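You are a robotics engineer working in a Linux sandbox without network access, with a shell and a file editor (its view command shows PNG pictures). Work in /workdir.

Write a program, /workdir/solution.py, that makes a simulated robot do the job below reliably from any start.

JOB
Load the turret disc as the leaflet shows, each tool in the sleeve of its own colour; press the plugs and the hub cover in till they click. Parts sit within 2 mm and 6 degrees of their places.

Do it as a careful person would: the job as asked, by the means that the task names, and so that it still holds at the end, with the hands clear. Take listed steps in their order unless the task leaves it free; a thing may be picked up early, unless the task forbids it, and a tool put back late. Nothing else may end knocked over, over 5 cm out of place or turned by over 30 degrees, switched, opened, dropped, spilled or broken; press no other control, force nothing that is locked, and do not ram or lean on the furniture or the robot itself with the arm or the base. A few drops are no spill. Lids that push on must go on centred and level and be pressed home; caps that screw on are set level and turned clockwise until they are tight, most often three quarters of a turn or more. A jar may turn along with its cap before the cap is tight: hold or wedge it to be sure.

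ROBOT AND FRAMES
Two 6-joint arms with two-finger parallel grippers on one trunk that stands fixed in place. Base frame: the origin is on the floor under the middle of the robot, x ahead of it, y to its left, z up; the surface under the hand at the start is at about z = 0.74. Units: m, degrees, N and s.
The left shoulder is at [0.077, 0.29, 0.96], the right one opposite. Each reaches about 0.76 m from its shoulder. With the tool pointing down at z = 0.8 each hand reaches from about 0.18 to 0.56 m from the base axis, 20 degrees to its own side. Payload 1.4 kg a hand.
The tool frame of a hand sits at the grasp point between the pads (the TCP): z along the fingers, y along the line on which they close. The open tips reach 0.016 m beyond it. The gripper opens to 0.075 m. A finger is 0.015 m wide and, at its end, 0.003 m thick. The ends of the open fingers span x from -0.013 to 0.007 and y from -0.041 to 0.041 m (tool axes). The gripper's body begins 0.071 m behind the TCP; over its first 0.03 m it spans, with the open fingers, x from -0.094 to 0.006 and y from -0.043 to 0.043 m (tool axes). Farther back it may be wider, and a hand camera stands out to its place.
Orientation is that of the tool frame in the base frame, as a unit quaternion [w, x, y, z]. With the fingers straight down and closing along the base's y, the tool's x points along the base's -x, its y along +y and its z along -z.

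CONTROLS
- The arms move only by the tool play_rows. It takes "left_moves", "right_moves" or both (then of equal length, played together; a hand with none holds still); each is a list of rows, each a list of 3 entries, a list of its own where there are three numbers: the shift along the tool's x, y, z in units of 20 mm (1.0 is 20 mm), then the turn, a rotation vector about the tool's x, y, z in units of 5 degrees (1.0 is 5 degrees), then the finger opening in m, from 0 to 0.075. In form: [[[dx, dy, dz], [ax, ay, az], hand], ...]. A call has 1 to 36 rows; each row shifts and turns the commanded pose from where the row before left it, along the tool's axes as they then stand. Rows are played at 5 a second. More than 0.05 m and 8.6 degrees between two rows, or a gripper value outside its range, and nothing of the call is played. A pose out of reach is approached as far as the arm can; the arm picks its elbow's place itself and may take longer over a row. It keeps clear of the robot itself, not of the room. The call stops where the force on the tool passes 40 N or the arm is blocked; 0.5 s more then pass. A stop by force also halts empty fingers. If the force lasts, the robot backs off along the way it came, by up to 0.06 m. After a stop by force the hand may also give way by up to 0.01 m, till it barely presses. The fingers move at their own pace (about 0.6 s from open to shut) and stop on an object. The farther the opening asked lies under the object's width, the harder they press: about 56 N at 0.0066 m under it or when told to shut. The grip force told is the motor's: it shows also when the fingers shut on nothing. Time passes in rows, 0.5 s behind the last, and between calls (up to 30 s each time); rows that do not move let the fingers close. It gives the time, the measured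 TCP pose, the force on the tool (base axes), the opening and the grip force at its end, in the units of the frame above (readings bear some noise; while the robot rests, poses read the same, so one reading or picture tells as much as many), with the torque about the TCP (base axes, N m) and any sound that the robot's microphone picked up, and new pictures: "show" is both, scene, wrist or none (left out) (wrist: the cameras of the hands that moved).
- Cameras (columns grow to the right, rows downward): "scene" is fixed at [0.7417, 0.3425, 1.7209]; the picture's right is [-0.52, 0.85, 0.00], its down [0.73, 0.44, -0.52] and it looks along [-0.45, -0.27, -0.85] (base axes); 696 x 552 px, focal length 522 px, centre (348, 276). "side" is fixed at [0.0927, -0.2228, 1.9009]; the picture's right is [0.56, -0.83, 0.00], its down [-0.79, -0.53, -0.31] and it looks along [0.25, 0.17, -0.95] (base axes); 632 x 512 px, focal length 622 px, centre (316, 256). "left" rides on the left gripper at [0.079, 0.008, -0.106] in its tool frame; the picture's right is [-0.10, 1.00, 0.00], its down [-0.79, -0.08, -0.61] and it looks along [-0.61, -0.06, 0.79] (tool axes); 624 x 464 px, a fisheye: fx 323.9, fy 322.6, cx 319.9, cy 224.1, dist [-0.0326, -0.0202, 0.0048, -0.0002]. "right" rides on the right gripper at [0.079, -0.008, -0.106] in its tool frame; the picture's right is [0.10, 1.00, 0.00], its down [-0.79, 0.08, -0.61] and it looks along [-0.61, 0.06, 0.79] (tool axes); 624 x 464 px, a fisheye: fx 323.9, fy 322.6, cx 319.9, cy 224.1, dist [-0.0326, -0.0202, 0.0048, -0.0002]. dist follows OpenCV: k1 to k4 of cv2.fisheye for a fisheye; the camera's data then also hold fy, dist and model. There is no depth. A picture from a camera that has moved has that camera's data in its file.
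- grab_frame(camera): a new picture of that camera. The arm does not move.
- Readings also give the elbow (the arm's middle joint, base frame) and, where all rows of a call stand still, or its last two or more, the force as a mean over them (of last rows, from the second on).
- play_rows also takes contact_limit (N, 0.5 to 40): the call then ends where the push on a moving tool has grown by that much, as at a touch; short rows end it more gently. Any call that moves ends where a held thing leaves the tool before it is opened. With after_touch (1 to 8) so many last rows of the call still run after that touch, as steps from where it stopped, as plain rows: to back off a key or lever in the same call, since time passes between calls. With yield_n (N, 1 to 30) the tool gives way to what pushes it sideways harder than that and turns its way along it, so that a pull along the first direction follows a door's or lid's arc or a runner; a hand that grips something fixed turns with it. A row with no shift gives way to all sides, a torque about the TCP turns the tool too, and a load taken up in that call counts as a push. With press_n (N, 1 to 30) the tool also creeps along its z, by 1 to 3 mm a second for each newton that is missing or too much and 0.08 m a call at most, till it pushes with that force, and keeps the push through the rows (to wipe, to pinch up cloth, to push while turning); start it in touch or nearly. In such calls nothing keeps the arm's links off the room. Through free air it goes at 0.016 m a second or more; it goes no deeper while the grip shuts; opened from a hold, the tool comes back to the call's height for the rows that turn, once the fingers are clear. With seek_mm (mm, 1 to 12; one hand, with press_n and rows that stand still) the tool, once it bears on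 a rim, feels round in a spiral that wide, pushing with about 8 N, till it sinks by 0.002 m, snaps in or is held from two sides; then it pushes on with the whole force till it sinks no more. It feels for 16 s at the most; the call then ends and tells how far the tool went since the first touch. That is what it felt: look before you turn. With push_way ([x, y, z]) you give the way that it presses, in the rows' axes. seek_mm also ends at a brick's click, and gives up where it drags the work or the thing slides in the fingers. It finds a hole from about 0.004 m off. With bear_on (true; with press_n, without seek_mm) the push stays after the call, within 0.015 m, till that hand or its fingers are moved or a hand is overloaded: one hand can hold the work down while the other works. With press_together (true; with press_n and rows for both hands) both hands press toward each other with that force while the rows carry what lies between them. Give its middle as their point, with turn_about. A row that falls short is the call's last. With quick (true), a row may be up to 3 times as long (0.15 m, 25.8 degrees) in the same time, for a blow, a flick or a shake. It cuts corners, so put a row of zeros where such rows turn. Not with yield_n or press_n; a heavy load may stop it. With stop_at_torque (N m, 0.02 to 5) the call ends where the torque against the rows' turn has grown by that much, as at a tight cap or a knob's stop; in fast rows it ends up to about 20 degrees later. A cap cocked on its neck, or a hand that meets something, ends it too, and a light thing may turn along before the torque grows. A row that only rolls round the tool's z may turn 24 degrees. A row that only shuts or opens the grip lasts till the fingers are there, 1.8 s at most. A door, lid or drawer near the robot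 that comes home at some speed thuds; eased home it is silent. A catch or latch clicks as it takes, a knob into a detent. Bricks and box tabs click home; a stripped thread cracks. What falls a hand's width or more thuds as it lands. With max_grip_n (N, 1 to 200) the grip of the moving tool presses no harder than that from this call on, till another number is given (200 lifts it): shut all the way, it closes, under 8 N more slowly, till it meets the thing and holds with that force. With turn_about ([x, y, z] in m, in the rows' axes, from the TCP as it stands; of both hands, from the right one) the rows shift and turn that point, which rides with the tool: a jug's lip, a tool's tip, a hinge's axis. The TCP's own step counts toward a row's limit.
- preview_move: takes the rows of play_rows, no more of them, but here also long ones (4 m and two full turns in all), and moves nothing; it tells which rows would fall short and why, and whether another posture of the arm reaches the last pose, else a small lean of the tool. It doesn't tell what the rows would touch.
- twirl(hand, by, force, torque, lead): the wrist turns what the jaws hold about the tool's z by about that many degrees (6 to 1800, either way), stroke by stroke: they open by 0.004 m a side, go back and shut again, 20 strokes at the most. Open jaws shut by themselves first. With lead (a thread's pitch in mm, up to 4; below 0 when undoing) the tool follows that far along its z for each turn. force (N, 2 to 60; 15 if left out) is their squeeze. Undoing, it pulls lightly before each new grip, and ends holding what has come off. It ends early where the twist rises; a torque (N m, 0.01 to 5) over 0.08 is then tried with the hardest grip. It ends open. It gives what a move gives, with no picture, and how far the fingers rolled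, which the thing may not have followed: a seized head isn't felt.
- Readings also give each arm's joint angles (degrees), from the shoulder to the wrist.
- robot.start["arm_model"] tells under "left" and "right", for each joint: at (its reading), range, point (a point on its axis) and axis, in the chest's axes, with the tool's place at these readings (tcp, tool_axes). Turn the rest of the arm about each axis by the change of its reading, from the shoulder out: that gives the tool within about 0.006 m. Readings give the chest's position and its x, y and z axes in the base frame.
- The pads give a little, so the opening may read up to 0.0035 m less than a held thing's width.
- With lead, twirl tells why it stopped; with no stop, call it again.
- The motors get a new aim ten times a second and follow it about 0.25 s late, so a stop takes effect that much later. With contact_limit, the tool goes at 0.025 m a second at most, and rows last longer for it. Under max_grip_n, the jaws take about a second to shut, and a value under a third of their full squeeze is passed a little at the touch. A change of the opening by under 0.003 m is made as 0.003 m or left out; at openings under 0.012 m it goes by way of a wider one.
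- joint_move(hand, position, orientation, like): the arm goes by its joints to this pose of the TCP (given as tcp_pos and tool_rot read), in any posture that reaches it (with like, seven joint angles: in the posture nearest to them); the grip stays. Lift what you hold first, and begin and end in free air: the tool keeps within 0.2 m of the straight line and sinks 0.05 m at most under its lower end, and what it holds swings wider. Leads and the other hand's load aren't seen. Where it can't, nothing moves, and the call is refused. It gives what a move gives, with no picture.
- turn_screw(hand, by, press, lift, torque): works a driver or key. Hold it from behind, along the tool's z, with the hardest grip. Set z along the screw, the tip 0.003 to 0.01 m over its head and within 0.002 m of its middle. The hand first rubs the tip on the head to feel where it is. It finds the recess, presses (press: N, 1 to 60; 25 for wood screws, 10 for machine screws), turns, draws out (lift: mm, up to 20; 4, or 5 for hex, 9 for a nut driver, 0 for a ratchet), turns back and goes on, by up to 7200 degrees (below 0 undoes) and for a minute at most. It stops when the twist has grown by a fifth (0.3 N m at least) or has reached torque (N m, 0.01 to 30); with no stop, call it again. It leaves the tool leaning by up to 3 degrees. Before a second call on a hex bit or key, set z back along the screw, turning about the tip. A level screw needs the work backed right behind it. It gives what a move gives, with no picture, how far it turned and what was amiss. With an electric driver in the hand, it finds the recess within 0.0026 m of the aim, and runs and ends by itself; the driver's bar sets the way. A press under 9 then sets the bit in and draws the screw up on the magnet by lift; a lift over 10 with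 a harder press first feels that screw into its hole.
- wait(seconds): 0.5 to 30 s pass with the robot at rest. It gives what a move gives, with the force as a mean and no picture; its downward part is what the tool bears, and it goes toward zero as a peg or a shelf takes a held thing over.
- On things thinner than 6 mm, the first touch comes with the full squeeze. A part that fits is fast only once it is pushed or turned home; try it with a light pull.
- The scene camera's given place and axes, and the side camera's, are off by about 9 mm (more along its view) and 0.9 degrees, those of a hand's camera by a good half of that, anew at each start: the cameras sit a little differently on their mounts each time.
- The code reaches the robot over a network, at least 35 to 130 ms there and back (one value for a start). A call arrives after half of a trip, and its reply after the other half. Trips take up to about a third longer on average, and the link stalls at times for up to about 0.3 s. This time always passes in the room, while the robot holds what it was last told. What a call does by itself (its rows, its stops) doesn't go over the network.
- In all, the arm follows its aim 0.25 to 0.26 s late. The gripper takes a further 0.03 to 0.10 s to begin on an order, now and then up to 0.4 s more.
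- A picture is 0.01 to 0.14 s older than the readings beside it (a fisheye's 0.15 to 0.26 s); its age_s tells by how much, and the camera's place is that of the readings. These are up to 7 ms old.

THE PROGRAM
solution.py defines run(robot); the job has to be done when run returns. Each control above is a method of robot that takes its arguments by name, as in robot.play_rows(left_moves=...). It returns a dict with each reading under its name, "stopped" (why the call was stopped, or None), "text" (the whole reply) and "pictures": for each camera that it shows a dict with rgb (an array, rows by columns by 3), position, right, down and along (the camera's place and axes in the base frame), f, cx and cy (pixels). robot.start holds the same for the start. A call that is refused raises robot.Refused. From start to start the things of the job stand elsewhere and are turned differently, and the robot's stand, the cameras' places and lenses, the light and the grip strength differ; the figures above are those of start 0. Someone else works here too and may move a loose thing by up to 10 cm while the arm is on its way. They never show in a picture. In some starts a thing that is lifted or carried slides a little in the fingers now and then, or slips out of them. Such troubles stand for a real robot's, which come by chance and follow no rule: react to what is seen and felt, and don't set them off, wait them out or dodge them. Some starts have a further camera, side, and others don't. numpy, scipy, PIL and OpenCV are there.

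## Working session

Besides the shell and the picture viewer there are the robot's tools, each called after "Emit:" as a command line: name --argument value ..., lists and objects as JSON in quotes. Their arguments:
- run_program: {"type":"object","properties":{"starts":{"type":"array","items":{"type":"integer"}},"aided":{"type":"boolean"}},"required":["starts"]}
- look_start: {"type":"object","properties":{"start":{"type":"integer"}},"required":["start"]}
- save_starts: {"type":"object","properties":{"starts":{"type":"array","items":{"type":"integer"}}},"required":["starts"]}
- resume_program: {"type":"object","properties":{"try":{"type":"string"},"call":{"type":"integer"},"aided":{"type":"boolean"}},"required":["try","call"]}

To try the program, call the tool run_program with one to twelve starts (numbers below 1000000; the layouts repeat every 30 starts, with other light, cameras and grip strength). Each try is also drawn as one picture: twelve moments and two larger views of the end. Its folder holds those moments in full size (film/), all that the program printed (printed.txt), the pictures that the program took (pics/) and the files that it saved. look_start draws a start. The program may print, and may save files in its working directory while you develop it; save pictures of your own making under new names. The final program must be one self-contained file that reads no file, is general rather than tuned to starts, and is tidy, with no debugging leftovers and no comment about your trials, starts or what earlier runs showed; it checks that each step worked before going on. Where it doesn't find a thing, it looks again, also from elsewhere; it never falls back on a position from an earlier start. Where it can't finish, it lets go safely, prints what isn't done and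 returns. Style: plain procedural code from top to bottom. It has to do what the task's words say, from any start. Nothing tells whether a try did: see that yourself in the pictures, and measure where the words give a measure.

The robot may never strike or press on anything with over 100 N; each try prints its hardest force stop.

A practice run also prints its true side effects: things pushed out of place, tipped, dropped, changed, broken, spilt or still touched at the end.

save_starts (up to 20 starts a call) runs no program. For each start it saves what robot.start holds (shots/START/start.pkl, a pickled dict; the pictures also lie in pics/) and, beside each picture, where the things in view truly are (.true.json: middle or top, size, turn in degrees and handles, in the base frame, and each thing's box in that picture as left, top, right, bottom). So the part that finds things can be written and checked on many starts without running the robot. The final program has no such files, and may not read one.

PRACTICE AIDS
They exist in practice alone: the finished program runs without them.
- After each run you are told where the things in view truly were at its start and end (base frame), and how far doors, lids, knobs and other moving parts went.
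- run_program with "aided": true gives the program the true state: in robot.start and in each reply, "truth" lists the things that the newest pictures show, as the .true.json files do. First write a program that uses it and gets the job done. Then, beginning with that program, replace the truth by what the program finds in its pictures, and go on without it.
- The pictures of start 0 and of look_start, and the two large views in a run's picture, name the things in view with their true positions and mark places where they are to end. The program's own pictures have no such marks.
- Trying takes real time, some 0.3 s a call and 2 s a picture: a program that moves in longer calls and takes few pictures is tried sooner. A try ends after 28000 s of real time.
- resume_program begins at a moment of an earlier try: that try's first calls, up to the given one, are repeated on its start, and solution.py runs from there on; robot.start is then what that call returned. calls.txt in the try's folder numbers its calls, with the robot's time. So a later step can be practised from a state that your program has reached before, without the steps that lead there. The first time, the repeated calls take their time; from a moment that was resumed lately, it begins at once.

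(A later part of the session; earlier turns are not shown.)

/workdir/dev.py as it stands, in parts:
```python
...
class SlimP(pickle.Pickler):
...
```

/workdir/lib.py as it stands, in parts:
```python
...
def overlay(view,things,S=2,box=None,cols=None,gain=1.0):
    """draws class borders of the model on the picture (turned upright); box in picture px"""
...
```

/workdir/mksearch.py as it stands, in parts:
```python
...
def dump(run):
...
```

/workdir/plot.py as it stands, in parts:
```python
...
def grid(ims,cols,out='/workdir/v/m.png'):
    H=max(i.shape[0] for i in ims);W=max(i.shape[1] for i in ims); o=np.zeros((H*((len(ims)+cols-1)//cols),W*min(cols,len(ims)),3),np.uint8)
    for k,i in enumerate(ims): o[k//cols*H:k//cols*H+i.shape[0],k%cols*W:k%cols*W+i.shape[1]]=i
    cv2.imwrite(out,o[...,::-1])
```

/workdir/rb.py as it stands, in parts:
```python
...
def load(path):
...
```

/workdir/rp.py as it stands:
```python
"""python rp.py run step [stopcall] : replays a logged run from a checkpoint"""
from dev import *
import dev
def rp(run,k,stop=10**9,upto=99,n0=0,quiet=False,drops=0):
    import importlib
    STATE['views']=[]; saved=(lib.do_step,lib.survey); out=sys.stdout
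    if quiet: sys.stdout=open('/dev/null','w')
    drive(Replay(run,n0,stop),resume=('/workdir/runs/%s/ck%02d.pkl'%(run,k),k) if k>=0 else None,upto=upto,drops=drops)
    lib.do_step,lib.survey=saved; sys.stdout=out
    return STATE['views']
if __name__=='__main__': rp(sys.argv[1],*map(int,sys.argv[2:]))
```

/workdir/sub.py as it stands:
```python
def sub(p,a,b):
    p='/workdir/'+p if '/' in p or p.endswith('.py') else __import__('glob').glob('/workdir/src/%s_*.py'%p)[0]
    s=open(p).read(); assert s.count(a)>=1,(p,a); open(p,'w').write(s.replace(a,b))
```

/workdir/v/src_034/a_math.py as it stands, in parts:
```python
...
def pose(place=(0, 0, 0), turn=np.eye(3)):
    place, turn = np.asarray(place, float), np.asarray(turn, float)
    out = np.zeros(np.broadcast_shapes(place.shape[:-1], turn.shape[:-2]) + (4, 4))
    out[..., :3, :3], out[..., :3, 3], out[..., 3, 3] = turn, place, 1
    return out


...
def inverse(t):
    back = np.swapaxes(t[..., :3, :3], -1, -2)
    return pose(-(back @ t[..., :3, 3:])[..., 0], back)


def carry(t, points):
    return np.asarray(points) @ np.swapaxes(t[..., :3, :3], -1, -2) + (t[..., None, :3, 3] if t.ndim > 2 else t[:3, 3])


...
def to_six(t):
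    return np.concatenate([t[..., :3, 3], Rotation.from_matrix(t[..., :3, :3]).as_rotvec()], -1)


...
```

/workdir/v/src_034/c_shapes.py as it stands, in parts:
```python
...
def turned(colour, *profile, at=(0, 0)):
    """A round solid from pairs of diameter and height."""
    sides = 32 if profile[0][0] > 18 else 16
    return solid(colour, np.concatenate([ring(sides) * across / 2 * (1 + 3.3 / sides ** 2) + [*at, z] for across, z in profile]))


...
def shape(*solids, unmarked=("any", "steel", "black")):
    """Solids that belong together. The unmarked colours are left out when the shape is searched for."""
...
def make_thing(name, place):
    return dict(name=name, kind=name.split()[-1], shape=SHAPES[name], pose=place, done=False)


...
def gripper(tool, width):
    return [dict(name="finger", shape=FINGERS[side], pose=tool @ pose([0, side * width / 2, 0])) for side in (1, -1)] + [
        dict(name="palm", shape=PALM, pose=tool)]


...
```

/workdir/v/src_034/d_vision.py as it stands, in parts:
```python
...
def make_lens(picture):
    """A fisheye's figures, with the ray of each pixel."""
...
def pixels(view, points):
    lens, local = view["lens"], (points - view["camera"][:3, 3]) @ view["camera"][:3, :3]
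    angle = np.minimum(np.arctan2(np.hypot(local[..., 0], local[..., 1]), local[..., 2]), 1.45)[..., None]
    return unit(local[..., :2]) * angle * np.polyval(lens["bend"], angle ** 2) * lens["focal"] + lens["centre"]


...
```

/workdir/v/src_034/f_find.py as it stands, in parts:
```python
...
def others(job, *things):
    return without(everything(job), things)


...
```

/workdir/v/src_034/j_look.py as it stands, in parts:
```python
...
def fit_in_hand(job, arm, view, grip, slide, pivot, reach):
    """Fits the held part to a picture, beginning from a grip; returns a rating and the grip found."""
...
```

View /workdir/v/m.png

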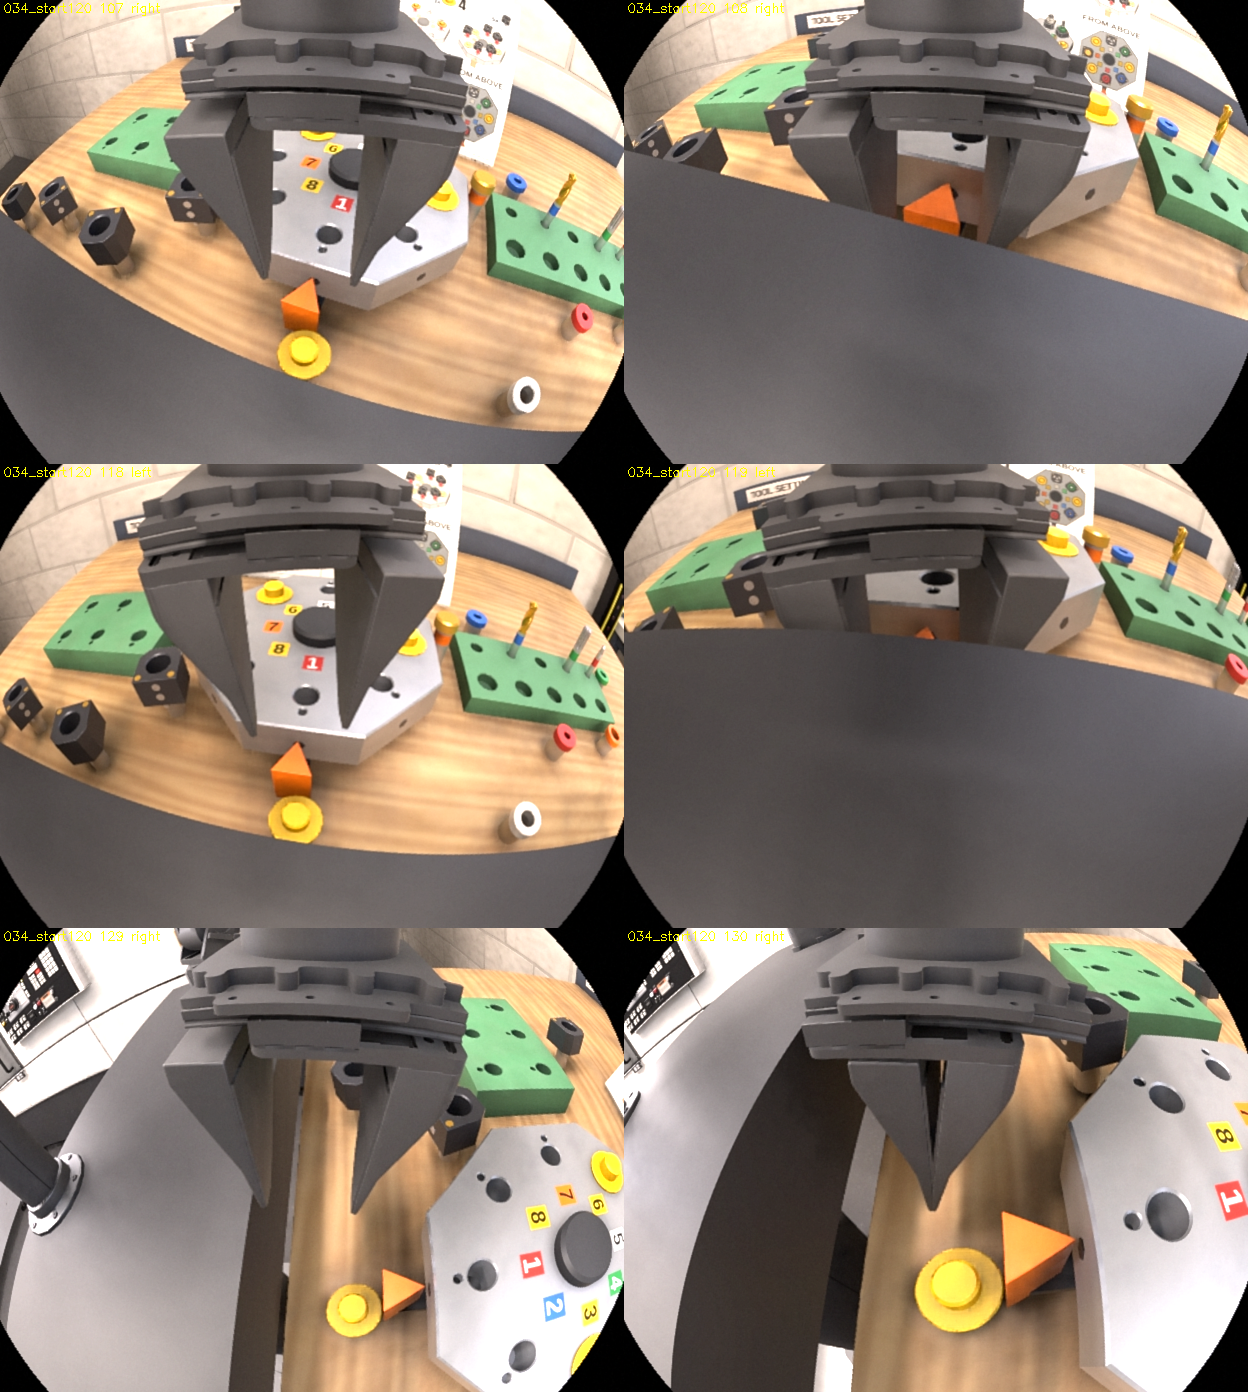

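```bash
cd /workdir && cat > st.py <<'E'
"""statistics over logs: st.py glob..."""
import sys,glob,re,collections
P=collections.defaultdict(list); D=collections.defaultdict(list); S=[]; SL=collections.Counter(); bad=[]
for g in sys.argv[1:]:
  for f in sorted(glob.glob('runs/'+g+'/out.txt')):
    name=None; dips=0; force=0; run=f.split('/')[1]; pf=[]
    for l in open(f):
        w=l.split()
        if len(w)<2: continue
        if w[1]=='STEP': name=re.match(r'\s*\d+ STEP \d+ (.*?) (\d|None) sim',l).groups(); dips=0; force=0
        elif w[1]=='dip': dips+=1
        elif w[1]=='push': force=max(force,10)
        elif w[1]=='press': force=int(w[2])
        elif 'left the tool' in l: SL[name[0]]+=1
        elif w[1]=='seated?':
            D[name[0]].append(dips); v=list(map(float,re.findall(r'-?\d+\.\d+',l))); S.append((name[0],v))
            if name[0] in('plug','cover'): pf.append(force)
            if dips>4: bad.append((run,w[0],name,dips))
            dips=0
    P[run]=pf
print('press',' | '.join('%s %s'%(k[-3:],','.join(map(str,v))) for k,v in P.items()))
for k,v in D.items(): print(k,len(v),sorted(collections.Counter(v).items()))
print('slips',dict(SL)); print(bad)
import numpy as np
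for k in D:
    a=np.array([v for n,v in S if n==k]); print('%-14s'%k,'max|off|',np.abs(a[:,:6]).max(0),'min share %.2f col %.2f'%(a[:,6].min(),a[:,7].min()))
E
python st.py '034_*' '030_*' '028_*' '027_*'
```

```text
press 120 22,30,30,10 | 121 22,30,22,22 | 122 22,30,30,46 | 123 22,22,38,30 | 124 14,22,30,30 | 125 14,22,14,22 | 126 14,22,30,22 | 127 22,22,22,14 | 128 22,46,22,30 | 129 14,22,30,30 | t27 14,30,22,22 | t28 14,22,30,30 | t29 14,14,30,22 | t40 22,30,22,30 | t51 30,10,22,30 | t52 14,30,14,22 | t54 14,22,22,22 | t56 14,22,10,22 | t19 22,30,22,22 | t20 22,22,22,30 | t21 22,22,14 | t22 22,22,22,22 | t23 22,14,30,22 | t24 14,14,22 | t25 30,30,22,22 | t26 14,22,22,22 | t10 14,46,30,30 | t11 22,22,22,46 | t12 22,14,30,14 | t13 22,22 | t15 22,22,22,30 | t16 14,22,22,22 | t18 30,22,22,22 | rt7 22,14,14,22
cover 34 [(1, 31), (2, 2), (3, 1)]
plug 98 [(1, 74), (2, 20), (3, 3), (38, 1)]
holder 154 [(1, 145), (2, 8), (3, 1)]
white sleeve 27 [(1, 27)]
green sleeve 27 [(1, 26), (2, 1)]
blue sleeve 27 [(1, 27)]
orange sleeve 26 [(1, 23), (2, 2), (3, 1)]
red sleeve 26 [(1, 26)]
white tool 25 [(1, 12), (2, 10), (3, 3)]
orange tool 23 [(1, 22), (3, 1)]
green tool 23 [(1, 20), (2, 3)]
red tool 23 [(1, 23)]
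blue tool 23 [(1, 21), (2, 1), (3, 1)]
slips {'green sleeve': 1, 'holder': 6, 'white sleeve': 3, 'orange sleeve': 1, 'white tool': 1}
[('027_start16', '445', ('plug', '7'), 38)]
cover          max|off| [1.3 0.8 0.7 1.3 1.2 0. ] min share 0.76 col 0.54
plug           max|off| [1.6 1.7 1.2 2.2 1.9 0. ] min share 0.71 col 0.54
holder         max|off| [1.1 0.7 1.5 0.8 1.3 0.9] min share 0.66 col 0.39
white sleeve   max|off| [0.4 0.4 0.9 0.4 0.6 0. ] min share 0.57 col 0.58
green sleeve   max|off| [0.5 0.4 0.8 0.6 0.6 0. ] min share 0.66 col 0.31
blue sleeve    max|off| [0.4 0.4 0.9 0.7 0.4 0. ] min share 0.68 col 0.45
orange sleeve  max|off| [0.4 0.4 0.7 0.4 0.4 0. ] min share 0.67 col 0.47
red sleeve     max|off| [0.5 0.3 0.7 0.3 0.5 0. ] min share 0.68 col 0.85
white tool     max|off| [1.1 1.  3.6 0.8 1.2 0. ] min share 0.47 col 0.07
orange tool    max|off| [0.4 0.3 1.3 0.4 0.5 0. ] min share 0.68 col 0.46
green tool     max|off| [0.4 0.5 1.1 0.4 0.6 0. ] min share 0.65 col 0.02
red tool       max|off| [0.3 0.4 1.1 0.3 0.3 0. ] min share 0.57 col -0.01
blue tool      max|off| [0.4 0.7 0.7 0.5 0.4 0. ] min share 0.54 col 0.41
```

```bash
cd /workdir && for r in runs/034_* runs/030_*; do awk '/STEP/{p=($0~/white tool/)} p' $r/out.txt | grep -E 'shut|grip|dip|seen |seated|slide' | grep -v confirm | tr -s ' ' | sed 's/^ *[0-9]* //' | tr '\n' ';' | cut -c1-520; echo; done | head -18
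```

```text
shut (-0.7 -0.1 -1.1) width 26.6;grip (0.9 0.2 -2.1) [0.1 -1.2 -0.0] 0.73 ;grip (1.1 0.3 -2.2) [0.3 -0.5 -0.1] 0.81 ;dip (0.6 0.8 4.9) (1.8 1.0 2.0);grip (1.3 0.2 -2.7) [0.1 -1.2 -0.1] 0.79 ;seen (1.8 1.6 3.3);dip (-0.7 0.1 6.0) (-0.8 -0.8 -8.5);slide (-0.1 -0.2 2.5);slide (-0.9 0.6 3.1);slide (-0.8 0.4 2.7);seated? (-0.5 -0.1 1.8) [0.6 -0.5 -0.0] 0.51 0.40;

shut (-0.0 0.7 0.3) width 26.9;grip (0.7 0.1 -1.8) [0.9 0.3 -0.3] 0.57 ;grip (1.9 0.0 -2.8) [0.3 1.6 -0.1] 0.67 ;dip (1.2 -0.1 6.4) (1.4 -0.1 2.0);grip (1.3 0.0 -2.0) [0.7 0.3 -0.3] 0.58 ;seen (2.6 -1.9 2.1);dip (-2.4 0.4 6.8) (-2.9 1.3 3.3);grip (1.0 0.1 -2.3) [0.6 0.4 -0.3] 0.64 ;seen (-3.0 2.4 2.5);dip (0.0 -0.1 4.6) (0.6 0.8 -9.7);slide (1.2 0.2 2.0);slide (0.9 -0.1 2.2);slide (1.5 -0.9 1.8);seated? (-0.5 -0.3 1.0) [0.2 -0.1 0.0] 0.61 0.39;

shut (-0.2 -0.2 0.8) width 26.6;grip (2.3 0.5 -3.9) [-0.3 -2.0 0.1] 0.56 ;grip (1.5 0.5 -3.0) [-0.0 0.2 0.0] 0.53 ;dip (1.5 0.8 7.8) (3.0 1.8 1.4);grip (1.6 0.5 -3.0) [-0.4 -1.2 0.2] 0.58 ;seen (4.5 2.9 2.5);dip (-0.5 -1.0 5.4) (-2.6 -2.0 3.2);grip (2.2 0.4 -3.8) [-0.3 -1.8 0.1] 0.58 ;seen (-3.3 -2.0 3.1);dip (-0.2 -0.8 3.7) (1.3 -1.1 -7.4);slide (0.3 -0.6 3.4);slide (-0.0 -0.9 3.1);slide (-0.7 -0.6 3.6);seated? (-0.7 0.2 1.7) [-0.2 -0.1 -0.0] 0.56 0.30;

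shut (1.3 -1.0 6.0) width 26.8;grip (1.4 0.1 -2.4) [0.7 -1.2 -0.8] 0.61 ;grip (1.4 0.1 -2.5) [0.8 -1.3 -0.8] 0.59 ;dip (-0.2 -0.1 1.9) (0.4 -0.2 -9.2);slide (0.5 0.2 1.2);seated? (-0.3 0.8 1.1) [-0.4 -0.9 0.0] 0.50 0.07;

shut (-3.2 1.3 -1.1) width 26.7;grip (2.0 0.6 -2.7) [0.3 -2.0 -0.3] 0.57 ;grip (1.9 0.6 -2.6) [0.3 -1.6 -0.3] 0.55 ;dip (-0.4 -0.1 6.8) (0.6 0.2 -4.0);slide (0.5 -0.1 1.7);seated? (-0.5 -0.3 1.3) [0.1 -0.2 -0.0] 0.57 0.32;


shut (0.0 0.5 -1.5) width 26.9;grip (-0.3 0.1 0.5) [1.0 -0.4 -0.1] 0.67 ;grip (-0.7 -0.0 1.6) [0.8 2.2 -0.1] 0.75 ;dip (-0.4 -0.7 3.8) (1.1 -1.0 0.1);grip (-1.1 -0.0 2.0) [1.0 0.4 -0.1] 0.72 ;seen (3.3 -2.0 0.7);dip (0.5 1.5 3.1) (0.1 0.8 -8.9);slide (0.6 0.1 0.5);seated? (-0.1 0.3 1.6) [-0.5 -0.1 -0.0] 0.49 0.36;

shut (-0.6 -1.0 -0.2) width 27.0;grip (2.6 0.0 -2.2) [-0.1 -2.9 0.1] 0.61 ;grip (1.6 0.1 -0.6) [0.1 0.3 0.0] 0.70 ;dip (0.1 2.1 4.5) (5.4 4.8 2.3);grip (2.7 -0.0 -2.2) [-0.2 -2.4 0.1] 0.67 ;seen (6.7 5.4 3.6);dip (0.6 1.1 3.6) (0.2 -0.8 -5.3);slide (0.3 -0.8 3.9);slide (-1.0 0.0 3.9);slide (-1.3 -0.4 3.4);seated? (-0.4 -0.1 1.4) [0.3 0.1 -0.0] 0.55 0.34;

shut (0.5 -0.3 -2.5) width 26.7;grip (0.7 0.1 -1.8) [-0.4 -0.3 0.1] 0.76 ;grip (0.9 0.2 -1.7) [-0.3 0.3 0.1] 0.78 ;dip (0.2 -0.1 3.3) (-0.3 0.4 -9.4);slide (0.5 0.2 1.8);seated? (0.0 0.2 -0.7) [0.0 0.7 -0.0] 0.56 0.45;

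shut (-1.2 -0.3 -0.5) width 27.0;grip (0.8 -0.4 -0.6) [0.1 -0.2 0.1] 0.74 ;grip (1.2 -0.4 -0.9) [0.4 0.8 0.2] 0.60 ;dip (-2.0 -1.3 7.9) (-2.0 -2.8 2.3);grip (-0.7 -0.4 1.0) [0.4 -0.2 0.2] 0.69 ;seen (-4.8 -1.8 0.9);dip (0.2 -1.6 3.3) (2.3 -0.7 -11.3);slide (3.3 -1.9 2.1);slide (2.1 -0.5 2.6);slide (2.7 -1.9 1.9);seated? (0.4 -0.1 1.0) [0.1 0.4 -0.0] 0.59 0.26;
```

```bash
cd /workdir && export OMP_NUM_THREADS=1 OPENBLAS_NUM_THREADS=1 && cat > t73.py <<'E'
from rp import *
ims=[]; keep=[]
for run in ('034_start122','034_start121','034_start128'):
    V=rp(run,14,upto=15,quiet=True)
    for v in V:
        t=[t for t in v['things'] if t['name']=='white tool'][0]; keep.append((run,v,t))
    for v in [V[1],V[3],V[-1]]:
        t=[t for t in v['things'] if t['name']=='white tool'][0]
        if v is V[-1]: t=[t for t in v['live'] if t['name']=='white tool'][0]
        P=pixels(v,carry(t['pose'],t['shape']['corners'])); c=((P.min(0)+P.max(0))/2).astype(int); box=(c[0]-45,c[1]-65,c[0]+45,c[1]+65)
        if run!='034_start128': ims+= [overlay(v,[],S=3,box=box,gain=1.6),overlay(v,[t],S=3,box=box,gain=1.6)]
grid(ims,6)
E
python t73.py
```

```text
(no output)
```

View /workdir/v/m.png

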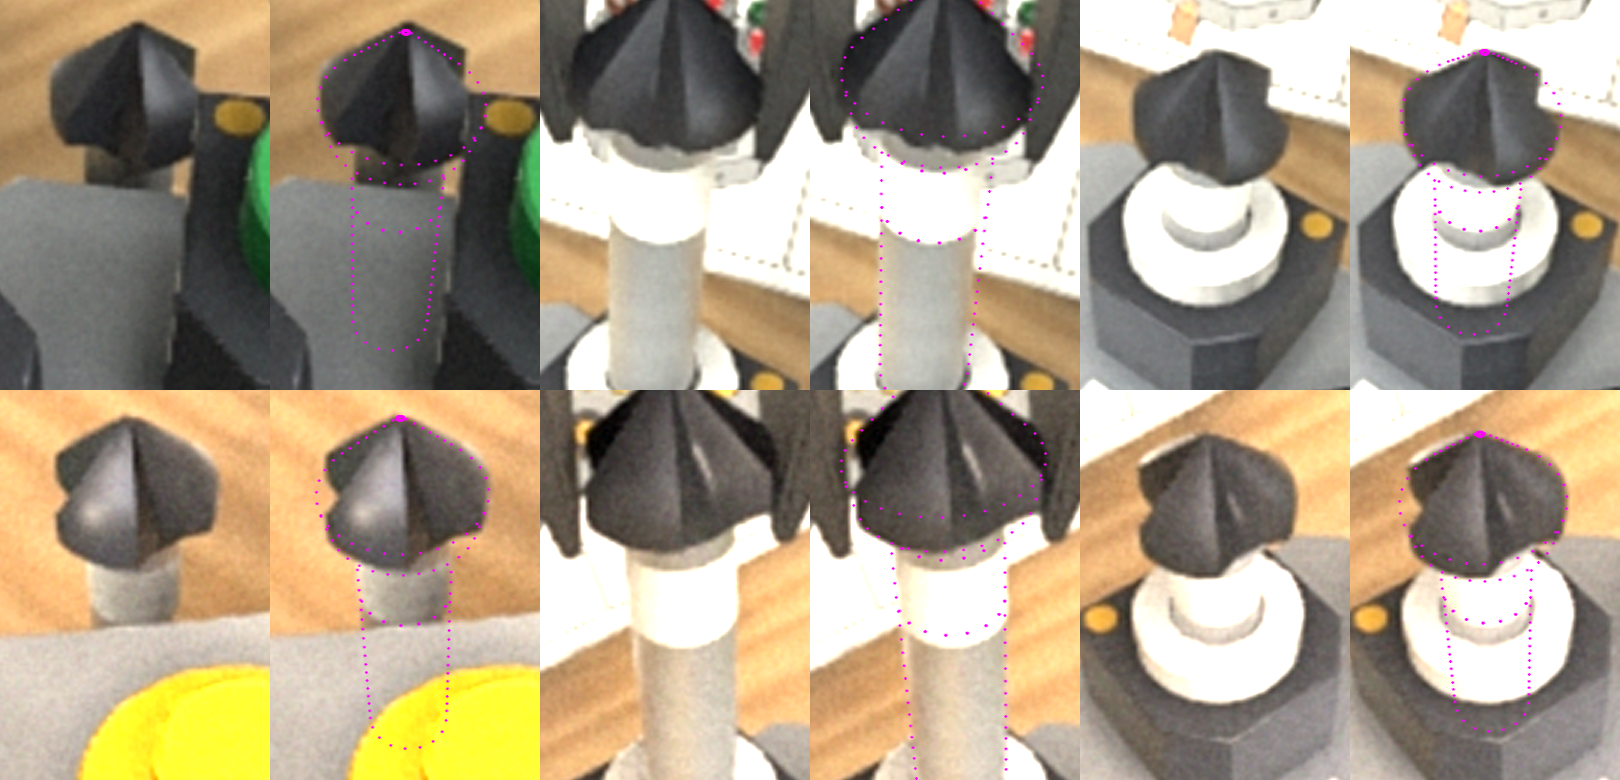

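```bash
cd /workdir && export OMP_NUM_THREADS=1 OPENBLAS_NUM_THREADS=1 && cat > t73.py <<'E'
"""collects in-hand and seated views of all parts from logged runs"""
from rp import *
import copy
CG,IS=lib.check_grip,lib.is_seated; DATA=[]
def slim(v): 
    return dict(v,arm=None,jpg=cv2.imencode('.png',v['rgb'])[1])
def cg(job,arm,view):
    DATA.append(dict(kind='grip',name=arm['held']['name'],view=slim(view),taken=arm['taken'],scene=[dict(t) for t in others(job,arm['held'])],n=job['robot'].n)); return CG(job,arm,view)
def seated(job,part,view,goal):
    DATA.append(dict(kind='seat',name=part['name'],view=slim(view),goal=goal,pose=part['pose'],scene=[dict(t) for t in others(job,part)],n=job['robot'].n)); return IS(job,part,view,goal)
lib.check_grip,lib.is_seated=cg,seated
for s in sys.argv[1:]:
    DATA.clear(); rp('034_start'+s,0,quiet=True)
    for d in DATA: d['view']['lens']=dict(d['view']['lens'])
    SlimP(open('ds/hand_%s.pkl'%s,'wb')).dump(DATA); print(s,len(DATA),flush=True)
E
(python t73.py 121 122 123 124 > v/a.txt 2>&1 & python t73.py 126 127 128 129 > v/b.txt 2>&1; wait; cat v/a.txt v/b.txt)
```

```text
121 67
122 60
123 60
124 69
126 61
127 62
128 65
129 61
```

```bash
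cd /workdir && export OMP_NUM_THREADS=1 OPENBLAS_NUM_THREADS=1 && cat > t74.py <<'E'
from dev import *
lib.note=lambda *a:None
class U(pickle.Unpickler):
    def persistent_load(s,i): return None
def hand_data(names=None):
    D=[]
    for f in sorted(glob.glob('ds/hand_*.pkl')):
        L=None
        for d in U(open(f,'rb')).load():
            if names and d['name'] not in names: continue
            v=d['view']; v['rgb']=cv2.imdecode(v.pop('jpg'),cv2.IMREAD_COLOR); l=v['lens']; key=tuple(l['centre'])
            if key not in RAYS: RAYS[key]=make_lens(dict(f=l['focal'][0],fy=l['focal'][1],cx=l['centre'][0],cy=l['centre'][1],dist=l['bend'][:-1][::-1],rgb=np.zeros((*l['valid'].shape,3),np.uint8)))['rays']
            l['rays']=RAYS[key]; v['hand']=gripper(v['tool'],v['width']); d['run']=f[-7:-4]; D.append(d)
    return D
RAYS={}
def evaluate(D,name):
    G=[];S=[]
    for d in D:
        if d['name']!=name: continue
        for t in d['scene']: t['shape']=SHAPES[t['name']]
        job=dict(fixtures=[],disc=d['scene'][0],parts=d['scene'][1:]); part=make_thing(name,d.get('pose'))
        if d['kind']=='grip':
            r,g=fit_in_hand(job,dict(held=part),d['view'],d['taken'],0.0012,1.5,6)
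            e=to_six(pose(-PAD)@g@inverse(d['taken'])@pose(PAD)); foot=inverse(d['taken'])@g
            G.append([*e[:3]*1000,e[4]/DEG,r])
        else:
            trial=dict(part,pose=d['goal'])
            for reach,spread in ((16,0.006),(4,0.002)): res=fit([trial],[d['view']],d['scene'],[0.0005,0.0005,spread,0.5*DEG,0.5*DEG,1e-4],reach)
            S.append([(trial['pose']-d['goal'])[2,3]*1000,res['share']])
    G,S=np.array(G),np.array(S)
    return 'grip mean %s sd %s | seat z %.1f sd %.1f share %.2f min %.2f'%(np.round(np.median(G,0),2),np.round(G.std(0),2),S[:,0].mean(),S[:,0].std(),S[:,1].mean(),S[:,1].min())
if __name__=='__main__':
    D=hand_data()
    for name in dict.fromkeys(PARTS): print('%-14s'%name,evaluate(D,name))
E
python t74.py
```

```text
cover          grip mean [-0.73  0.46  0.41  0.95  1.04] sd [0.49 0.22 0.23 0.61 0.06] | seat z -0.5 sd 0.2 share 0.80 min 0.76
plug           grip mean [-0.26  0.03 -0.08  1.72  1.07] sd [1.11 0.27 0.91 1.73 0.08] | seat z -0.4 sd 0.5 share 0.81 min 0.77
holder         grip mean [-0.39  0.06  0.25  0.11  0.9 ] sd [0.69 0.29 1.01 0.76 0.11] | seat z -0.3 sd 0.4 share 0.75 min 0.68
white sleeve   grip mean [-0.63  0.4   0.66 -0.07  0.8 ] sd [0.56 0.32 1.02 0.62 0.1 ] | seat z -0.1 sd 0.1 share 0.77 min 0.66
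orange sleeve  grip mean [-1.22  0.54  1.44 -0.44  0.98] sd [0.52 0.3  0.83 0.36 0.04] | seat z -0.1 sd 0.1 share 0.75 min 0.70
green sleeve   grip mean [-0.34  0.41  1.11 -0.09  0.96] sd [0.78 0.36 1.04 1.1  0.08] | seat z -0.2 sd 0.4 share 0.75 min 0.66
red sleeve     grip mean [-0.54  0.46  0.63  0.23  1.  ] sd [0.77 0.15 1.59 0.29 0.03] | seat z -0.4 sd 0.1 share 0.77 min 0.74
blue sleeve    grip mean [-0.88  0.39  1.24  0.03  0.99] sd [0.53 0.32 0.8  0.55 0.11] | seat z -0.6 sd 0.1 share 0.76 min 0.70
white tool     grip mean [ 1.35  0.1  -2.17 -0.18  0.61] sd [1.02 0.28 1.58 1.26 0.07] | seat z 1.0 sd 0.7 share 0.56 min 0.49
orange tool    grip mean [-0.52  0.19  0.7  -0.21  1.06] sd [0.4  0.23 0.66 0.45 0.03] | seat z -0.0 sd 0.3 share 0.74 min 0.71
green tool     grip mean [ 0.09  0.24 -0.24 -0.33  0.91] sd [0.82 0.24 1.02 0.47 0.17] | seat z -0.3 sd 0.4 share 0.72 min 0.66
red tool       grip mean [0.05 0.3  0.36 0.04 0.92] sd [0.44 0.24 0.55 0.39 0.04] | seat z 0.3 sd 0.4 share 0.64 min 0.57
blue tool      grip mean [-0.4   0.29  1.36 -0.52  0.97] sd [0.4  0.27 0.44 0.28 0.03] | seat z -0.0 sd 0.3 share 0.66 min 0.62
```

```bash
cd /workdir && export OMP_NUM_THREADS=1 OPENBLAS_NUM_THREADS=1 && cat > t75.py <<'E'
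from t74 import *
D=hand_data(['white tool'])
def mk(sh=16,b0=44,b1=58,h0=63,d0=25,d1=27.8,z1=69.5,top=85,band='cream',head='dark'):
    SHAPES['white tool']=shape(rod('steel',sh,0,b0),rod(band,sh+0.2,b0,b1),rod('steel',sh,b1,h0),turned(head,(d0,h0),(d1,z1),(1,top)))
def ev(**k):
    mk(**k); print(k,evaluate(D,'white tool'),flush=True)
if __name__=='__main__':
  ev()
  for k in (dict(b0=43),dict(b0=45),dict(b1=57),dict(h0=62),dict(h0=64),dict(d0=27.8),dict(d0=22),dict(z1=71),dict(z1=72.5),dict(z1=68),dict(top=86),dict(top=84),dict(d1=28.6),dict(band='white'),dict(head='black'),dict(head='black',z1=71),dict(sh=16.5)): ev(**k)
E
python t75.py
```

```text
{} grip mean [ 1.35  0.1  -2.17 -0.18  0.61] sd [1.02 0.28 1.58 1.26 0.07] | seat z 1.0 sd 0.7 share 0.56 min 0.49
{'b0': 43} grip mean [ 0.27  0.07 -1.09  0.25  0.63] sd [0.88 0.34 1.31 1.46 0.08] | seat z 0.9 sd 0.8 share 0.56 min 0.45
{'b0': 45} grip mean [ 0.81  0.1  -1.47 -0.16  0.6 ] sd [1.23 0.31 1.59 1.89 0.08] | seat z 1.0 sd 0.7 share 0.52 min 0.45
{'b1': 57} grip mean [ 0.32  0.14 -0.79  0.44  0.61] sd [0.79 0.32 1.32 0.9  0.07] | seat z 0.9 sd 0.7 share 0.56 min 0.49
{'h0': 62} grip mean [ 1.23  0.11 -0.87 -0.16  0.62] sd [1.48 0.31 1.74 1.95 0.07] | seat z 0.6 sd 0.9 share 0.53 min 0.48
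{'h0': 64} grip mean [ 1.57  0.2  -2.42 -0.71  0.64] sd [0.88 0.29 1.53 0.93 0.07] | seat z 1.5 sd 0.8 share 0.57 min 0.50
{'d0': 27.8} grip mean [ 0.61  0.16 -0.78  0.05  0.63] sd [1.72 0.31 1.97 2.23 0.07] | seat z -0.6 sd 1.3 share 0.50 min 0.44
{'d0': 22} grip mean [ 1.7   0.25 -2.56 -1.27  0.65] sd [0.86 0.31 1.58 0.83 0.07] | seat z 2.0 sd 0.8 share 0.57 min 0.50
{'z1': 71} grip mean [ 1.17  0.11 -0.88 -0.44  0.65] sd [0.95 0.3  1.45 1.22 0.07] | seat z -0.9 sd 1.1 share 0.57 min 0.47
{'z1': 72.5} grip mean [0.13 0.05 0.87 0.3  0.63] sd [0.73 0.37 1.08 1.32 0.07] | seat z -1.9 sd 0.8 share 0.54 min 0.41
{'z1': 68} grip mean [ 0.75  0.15 -0.89  0.    0.59] sd [0.74 0.4  0.82 1.27 0.08] | seat z 2.6 sd 0.5 share 0.52 min 0.47
{'top': 86} grip mean [ 0.9   0.07 -0.87 -0.25  0.6 ] sd [0.94 0.33 1.38 1.19 0.07] | seat z 0.6 sd 0.7 share 0.54 min 0.48
{'top': 84} grip mean [ 1.24  0.19 -2.76 -0.03  0.63] sd [1.17 0.34 1.73 1.44 0.08] | seat z 1.3 sd 0.8 share 0.55 min 0.48
{'d1': 28.6} grip mean [ 1.34  0.06 -1.48 -0.2   0.63] sd [1.05 0.21 1.66 1.31 0.07] | seat z -0.5 sd 1.3 share 0.57 min 0.50
{'band': 'white'} grip mean [ 1.69  0.11 -2.36 -0.59  0.66] sd [1.09 0.27 1.68 1.26 0.06] | seat z 1.1 sd 0.8 share 0.57 min 0.49
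{'head': 'black'} grip mean [ 1.11  0.09 -1.   -0.44  0.6 ] sd [0.72 0.32 1.06 1.19 0.1 ] | seat z 0.9 sd 1.1 share 0.52 min 0.44
{'head': 'black', 'z1': 71} grip mean [ 0.99  0.16 -0.72 -0.54  0.64] sd [0.61 0.29 1.01 0.89 0.1 ] | seat z -0.3 sd 1.1 share 0.54 min 0.44
{'sh': 16.5} grip mean [ 0.76  0.06 -1.36 -0.38  0.6 ] sd [0.93 0.31 1.4  1.21 0.08] | seat z 1.0 sd 0.8 share 0.55 min 0.45
```

```bash
cd /workdir && export OMP_NUM_THREADS=1 OPENBLAS_NUM_THREADS=1 && cat > t76.py <<'E'
from t75 import *
import re
def score(k):
    mk(**k); t=evaluate(D,'white tool'); v=list(map(float,re.findall(r'-?\d+\.\d*',t))); return v[4]+0.5*v[12]-0.03*abs(v[10])-0.02*v[11],t
k=dict(b0=43.5,b1=57.5,h0=64,d0=24,d1=27.8,z1=71,top=85,band='white',head=sys.argv[1]); best,t=score(k); print(best,t)
for step in (1,1,0.5):
    for p in ('b0','b1','h0','d0','z1','top','d1'):
        for s in (1,-1):
            n=dict(k); n[p]+=s*step*(2 if p=='d0' else 0.5 if p=='d1' else 1); r,t=score(n)
            if r>best+0.002: best,k=r,n; print('%.3f'%best,list(k.values()),t,flush=True); break
E
(python t76.py dark > v/a.txt & python t76.py black > v/b.txt; wait; tail -4 v/a.txt; echo; tail -4 v/b.txt)
```

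```text
0.973 grip mean [ 0.4   0.22 -0.26 -0.44  0.7 ] sd [0.69 0.32 1.22 0.73 0.06] | seat z -0.3 sd 0.9 share 0.60 min 0.47
0.996 [43.5, 58.0, 64, 24, 27.8, 71, 85, 'white', 'dark'] grip mean [ 0.75  0.24 -0.65 -0.68  0.72] sd [0.75 0.29 1.34 0.73 0.06] | seat z -0.2 sd 0.9 share 0.60 min 0.48

0.98 grip mean [ 0.26  0.17 -0.27 -0.3   0.71] sd [0.56 0.31 0.99 0.64 0.09] | seat z -0.0 sd 1.0 share 0.58 min 0.44
0.985 [43.0, 57.5, 64, 24, 27.8, 71, 85, 'white', 'black'] grip mean [-0.1   0.17  0.03 -0.39  0.72] sd [0.61 0.33 0.95 0.61 0.09] | seat z -0.0 sd 1.0 share 0.57 min 0.44
```

```bash
cd /workdir && export OMP_NUM_THREADS=1 OPENBLAS_NUM_THREADS=1 && cat > e5.py <<'E'
from sub import sub
sub('c','cream=(140, 133, 120, 0.6, 0.025, 0.33))','cream=(140, 133, 120, 0.6, 0.025, 0.33), fluted=(42, 41, 41, 0, 0.045, 0.4))')
sub('c','white=[rod("steel", 16, 58, 63), turned("dark", (25, 63), (27.8, 69.5), (1, 85))]','white=[rod("steel", 16, 58, 64), turned("fluted", (24, 64), (27.8, 71), (1, 85))]')
sub('d','dict(any=0.4, black=0.4, steel=0.6)','dict(any=0.4, black=0.4, fluted=0.45, steel=0.6)')
E
python e5.py; cat > t77.py <<'E'
from t74 import *
D=hand_data([c+' tool' for c in SHANKS])
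for b0,b1 in ((44,58),(43.5,57.5),(43,57)):
  for c,shank in SHANKS.items():
    old=SHAPES[c+' tool']['solids']
    SHAPES[c+' tool']=shape(rod("steel", shank, 0, b0), rod(c.replace("white", "cream"), shank + 0.2, b0, b1), *old[2:])
    print(b0,'%-7s'%c,evaluate(D,c+' tool'))
E
python t77.py
```

```text
44 white   grip mean [ 0.9   0.18 -0.87 -0.66  0.67] sd [0.58 0.28 1.15 0.79 0.08] | seat z -0.1 sd 0.9 share 0.56 min 0.44
44 orange  grip mean [-0.52  0.19  0.7  -0.21  1.06] sd [0.4  0.23 0.66 0.45 0.03] | seat z -0.0 sd 0.3 share 0.74 min 0.71
44 green   grip mean [ 0.09  0.24 -0.23 -0.33  0.91] sd [0.82 0.24 1.02 0.47 0.17] | seat z -0.3 sd 0.4 share 0.72 min 0.66
44 red     grip mean [0.05 0.3  0.36 0.04 0.92] sd [0.44 0.24 0.55 0.39 0.04] | seat z 0.3 sd 0.4 share 0.64 min 0.57
44 blue    grip mean [-0.4   0.29  1.36 -0.52  0.97] sd [0.4  0.27 0.44 0.28 0.03] | seat z -0.0 sd 0.3 share 0.66 min 0.62
43.5 white   grip mean [ 0.52  0.15 -0.36 -0.45  0.66] sd [0.54 0.31 1.02 0.7  0.08] | seat z -0.1 sd 0.9 share 0.55 min 0.44
43.5 orange  grip mean [-1.    0.25  1.19  0.18  1.06] sd [0.4  0.25 0.58 0.39 0.03] | seat z -0.2 sd 0.4 share 0.74 min 0.70
43.5 green   grip mean [-0.49  0.32  0.08  0.17  0.9 ] sd [0.83 0.25 0.91 0.42 0.16] | seat z -0.3 sd 0.4 share 0.71 min 0.66
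43.5 red     grip mean [-0.45  0.36  0.58  0.23  0.92] sd [0.48 0.25 0.57 0.37 0.05] | seat z 0.7 sd 0.4 share 0.64 min 0.58
43.5 blue    grip mean [-0.71  0.33  1.63 -0.5   0.97] sd [0.39 0.27 0.43 0.3  0.03] | seat z 0.2 sd 0.2 share 0.65 min 0.62
43 white   grip mean [ 0.28  0.17 -0.23 -0.54  0.66] sd [0.57 0.31 0.98 0.76 0.08] | seat z -0.0 sd 0.9 share 0.53 min 0.40
43 orange  grip mean [-1.4   0.29  1.64  0.29  1.05] sd [0.41 0.27 0.54 0.45 0.03] | seat z -0.4 sd 0.5 share 0.72 min 0.68
43 green   grip mean [-0.76  0.31  0.31  0.17  0.87] sd [0.79 0.25 0.7  0.74 0.16] | seat z -0.2 sd 0.4 share 0.70 min 0.64
43 red     grip mean [-0.7   0.36  0.59 -0.07  0.88] sd [0.47 0.24 0.6  0.42 0.05] | seat z 1.0 sd 0.4 share 0.62 min 0.56
43 blue    grip mean [-0.82  0.37  1.66 -0.61  0.95] sd [0.39 0.27 0.41 0.3  0.03] | seat z 0.3 sd 0.2 share 0.65 min 0.61
```

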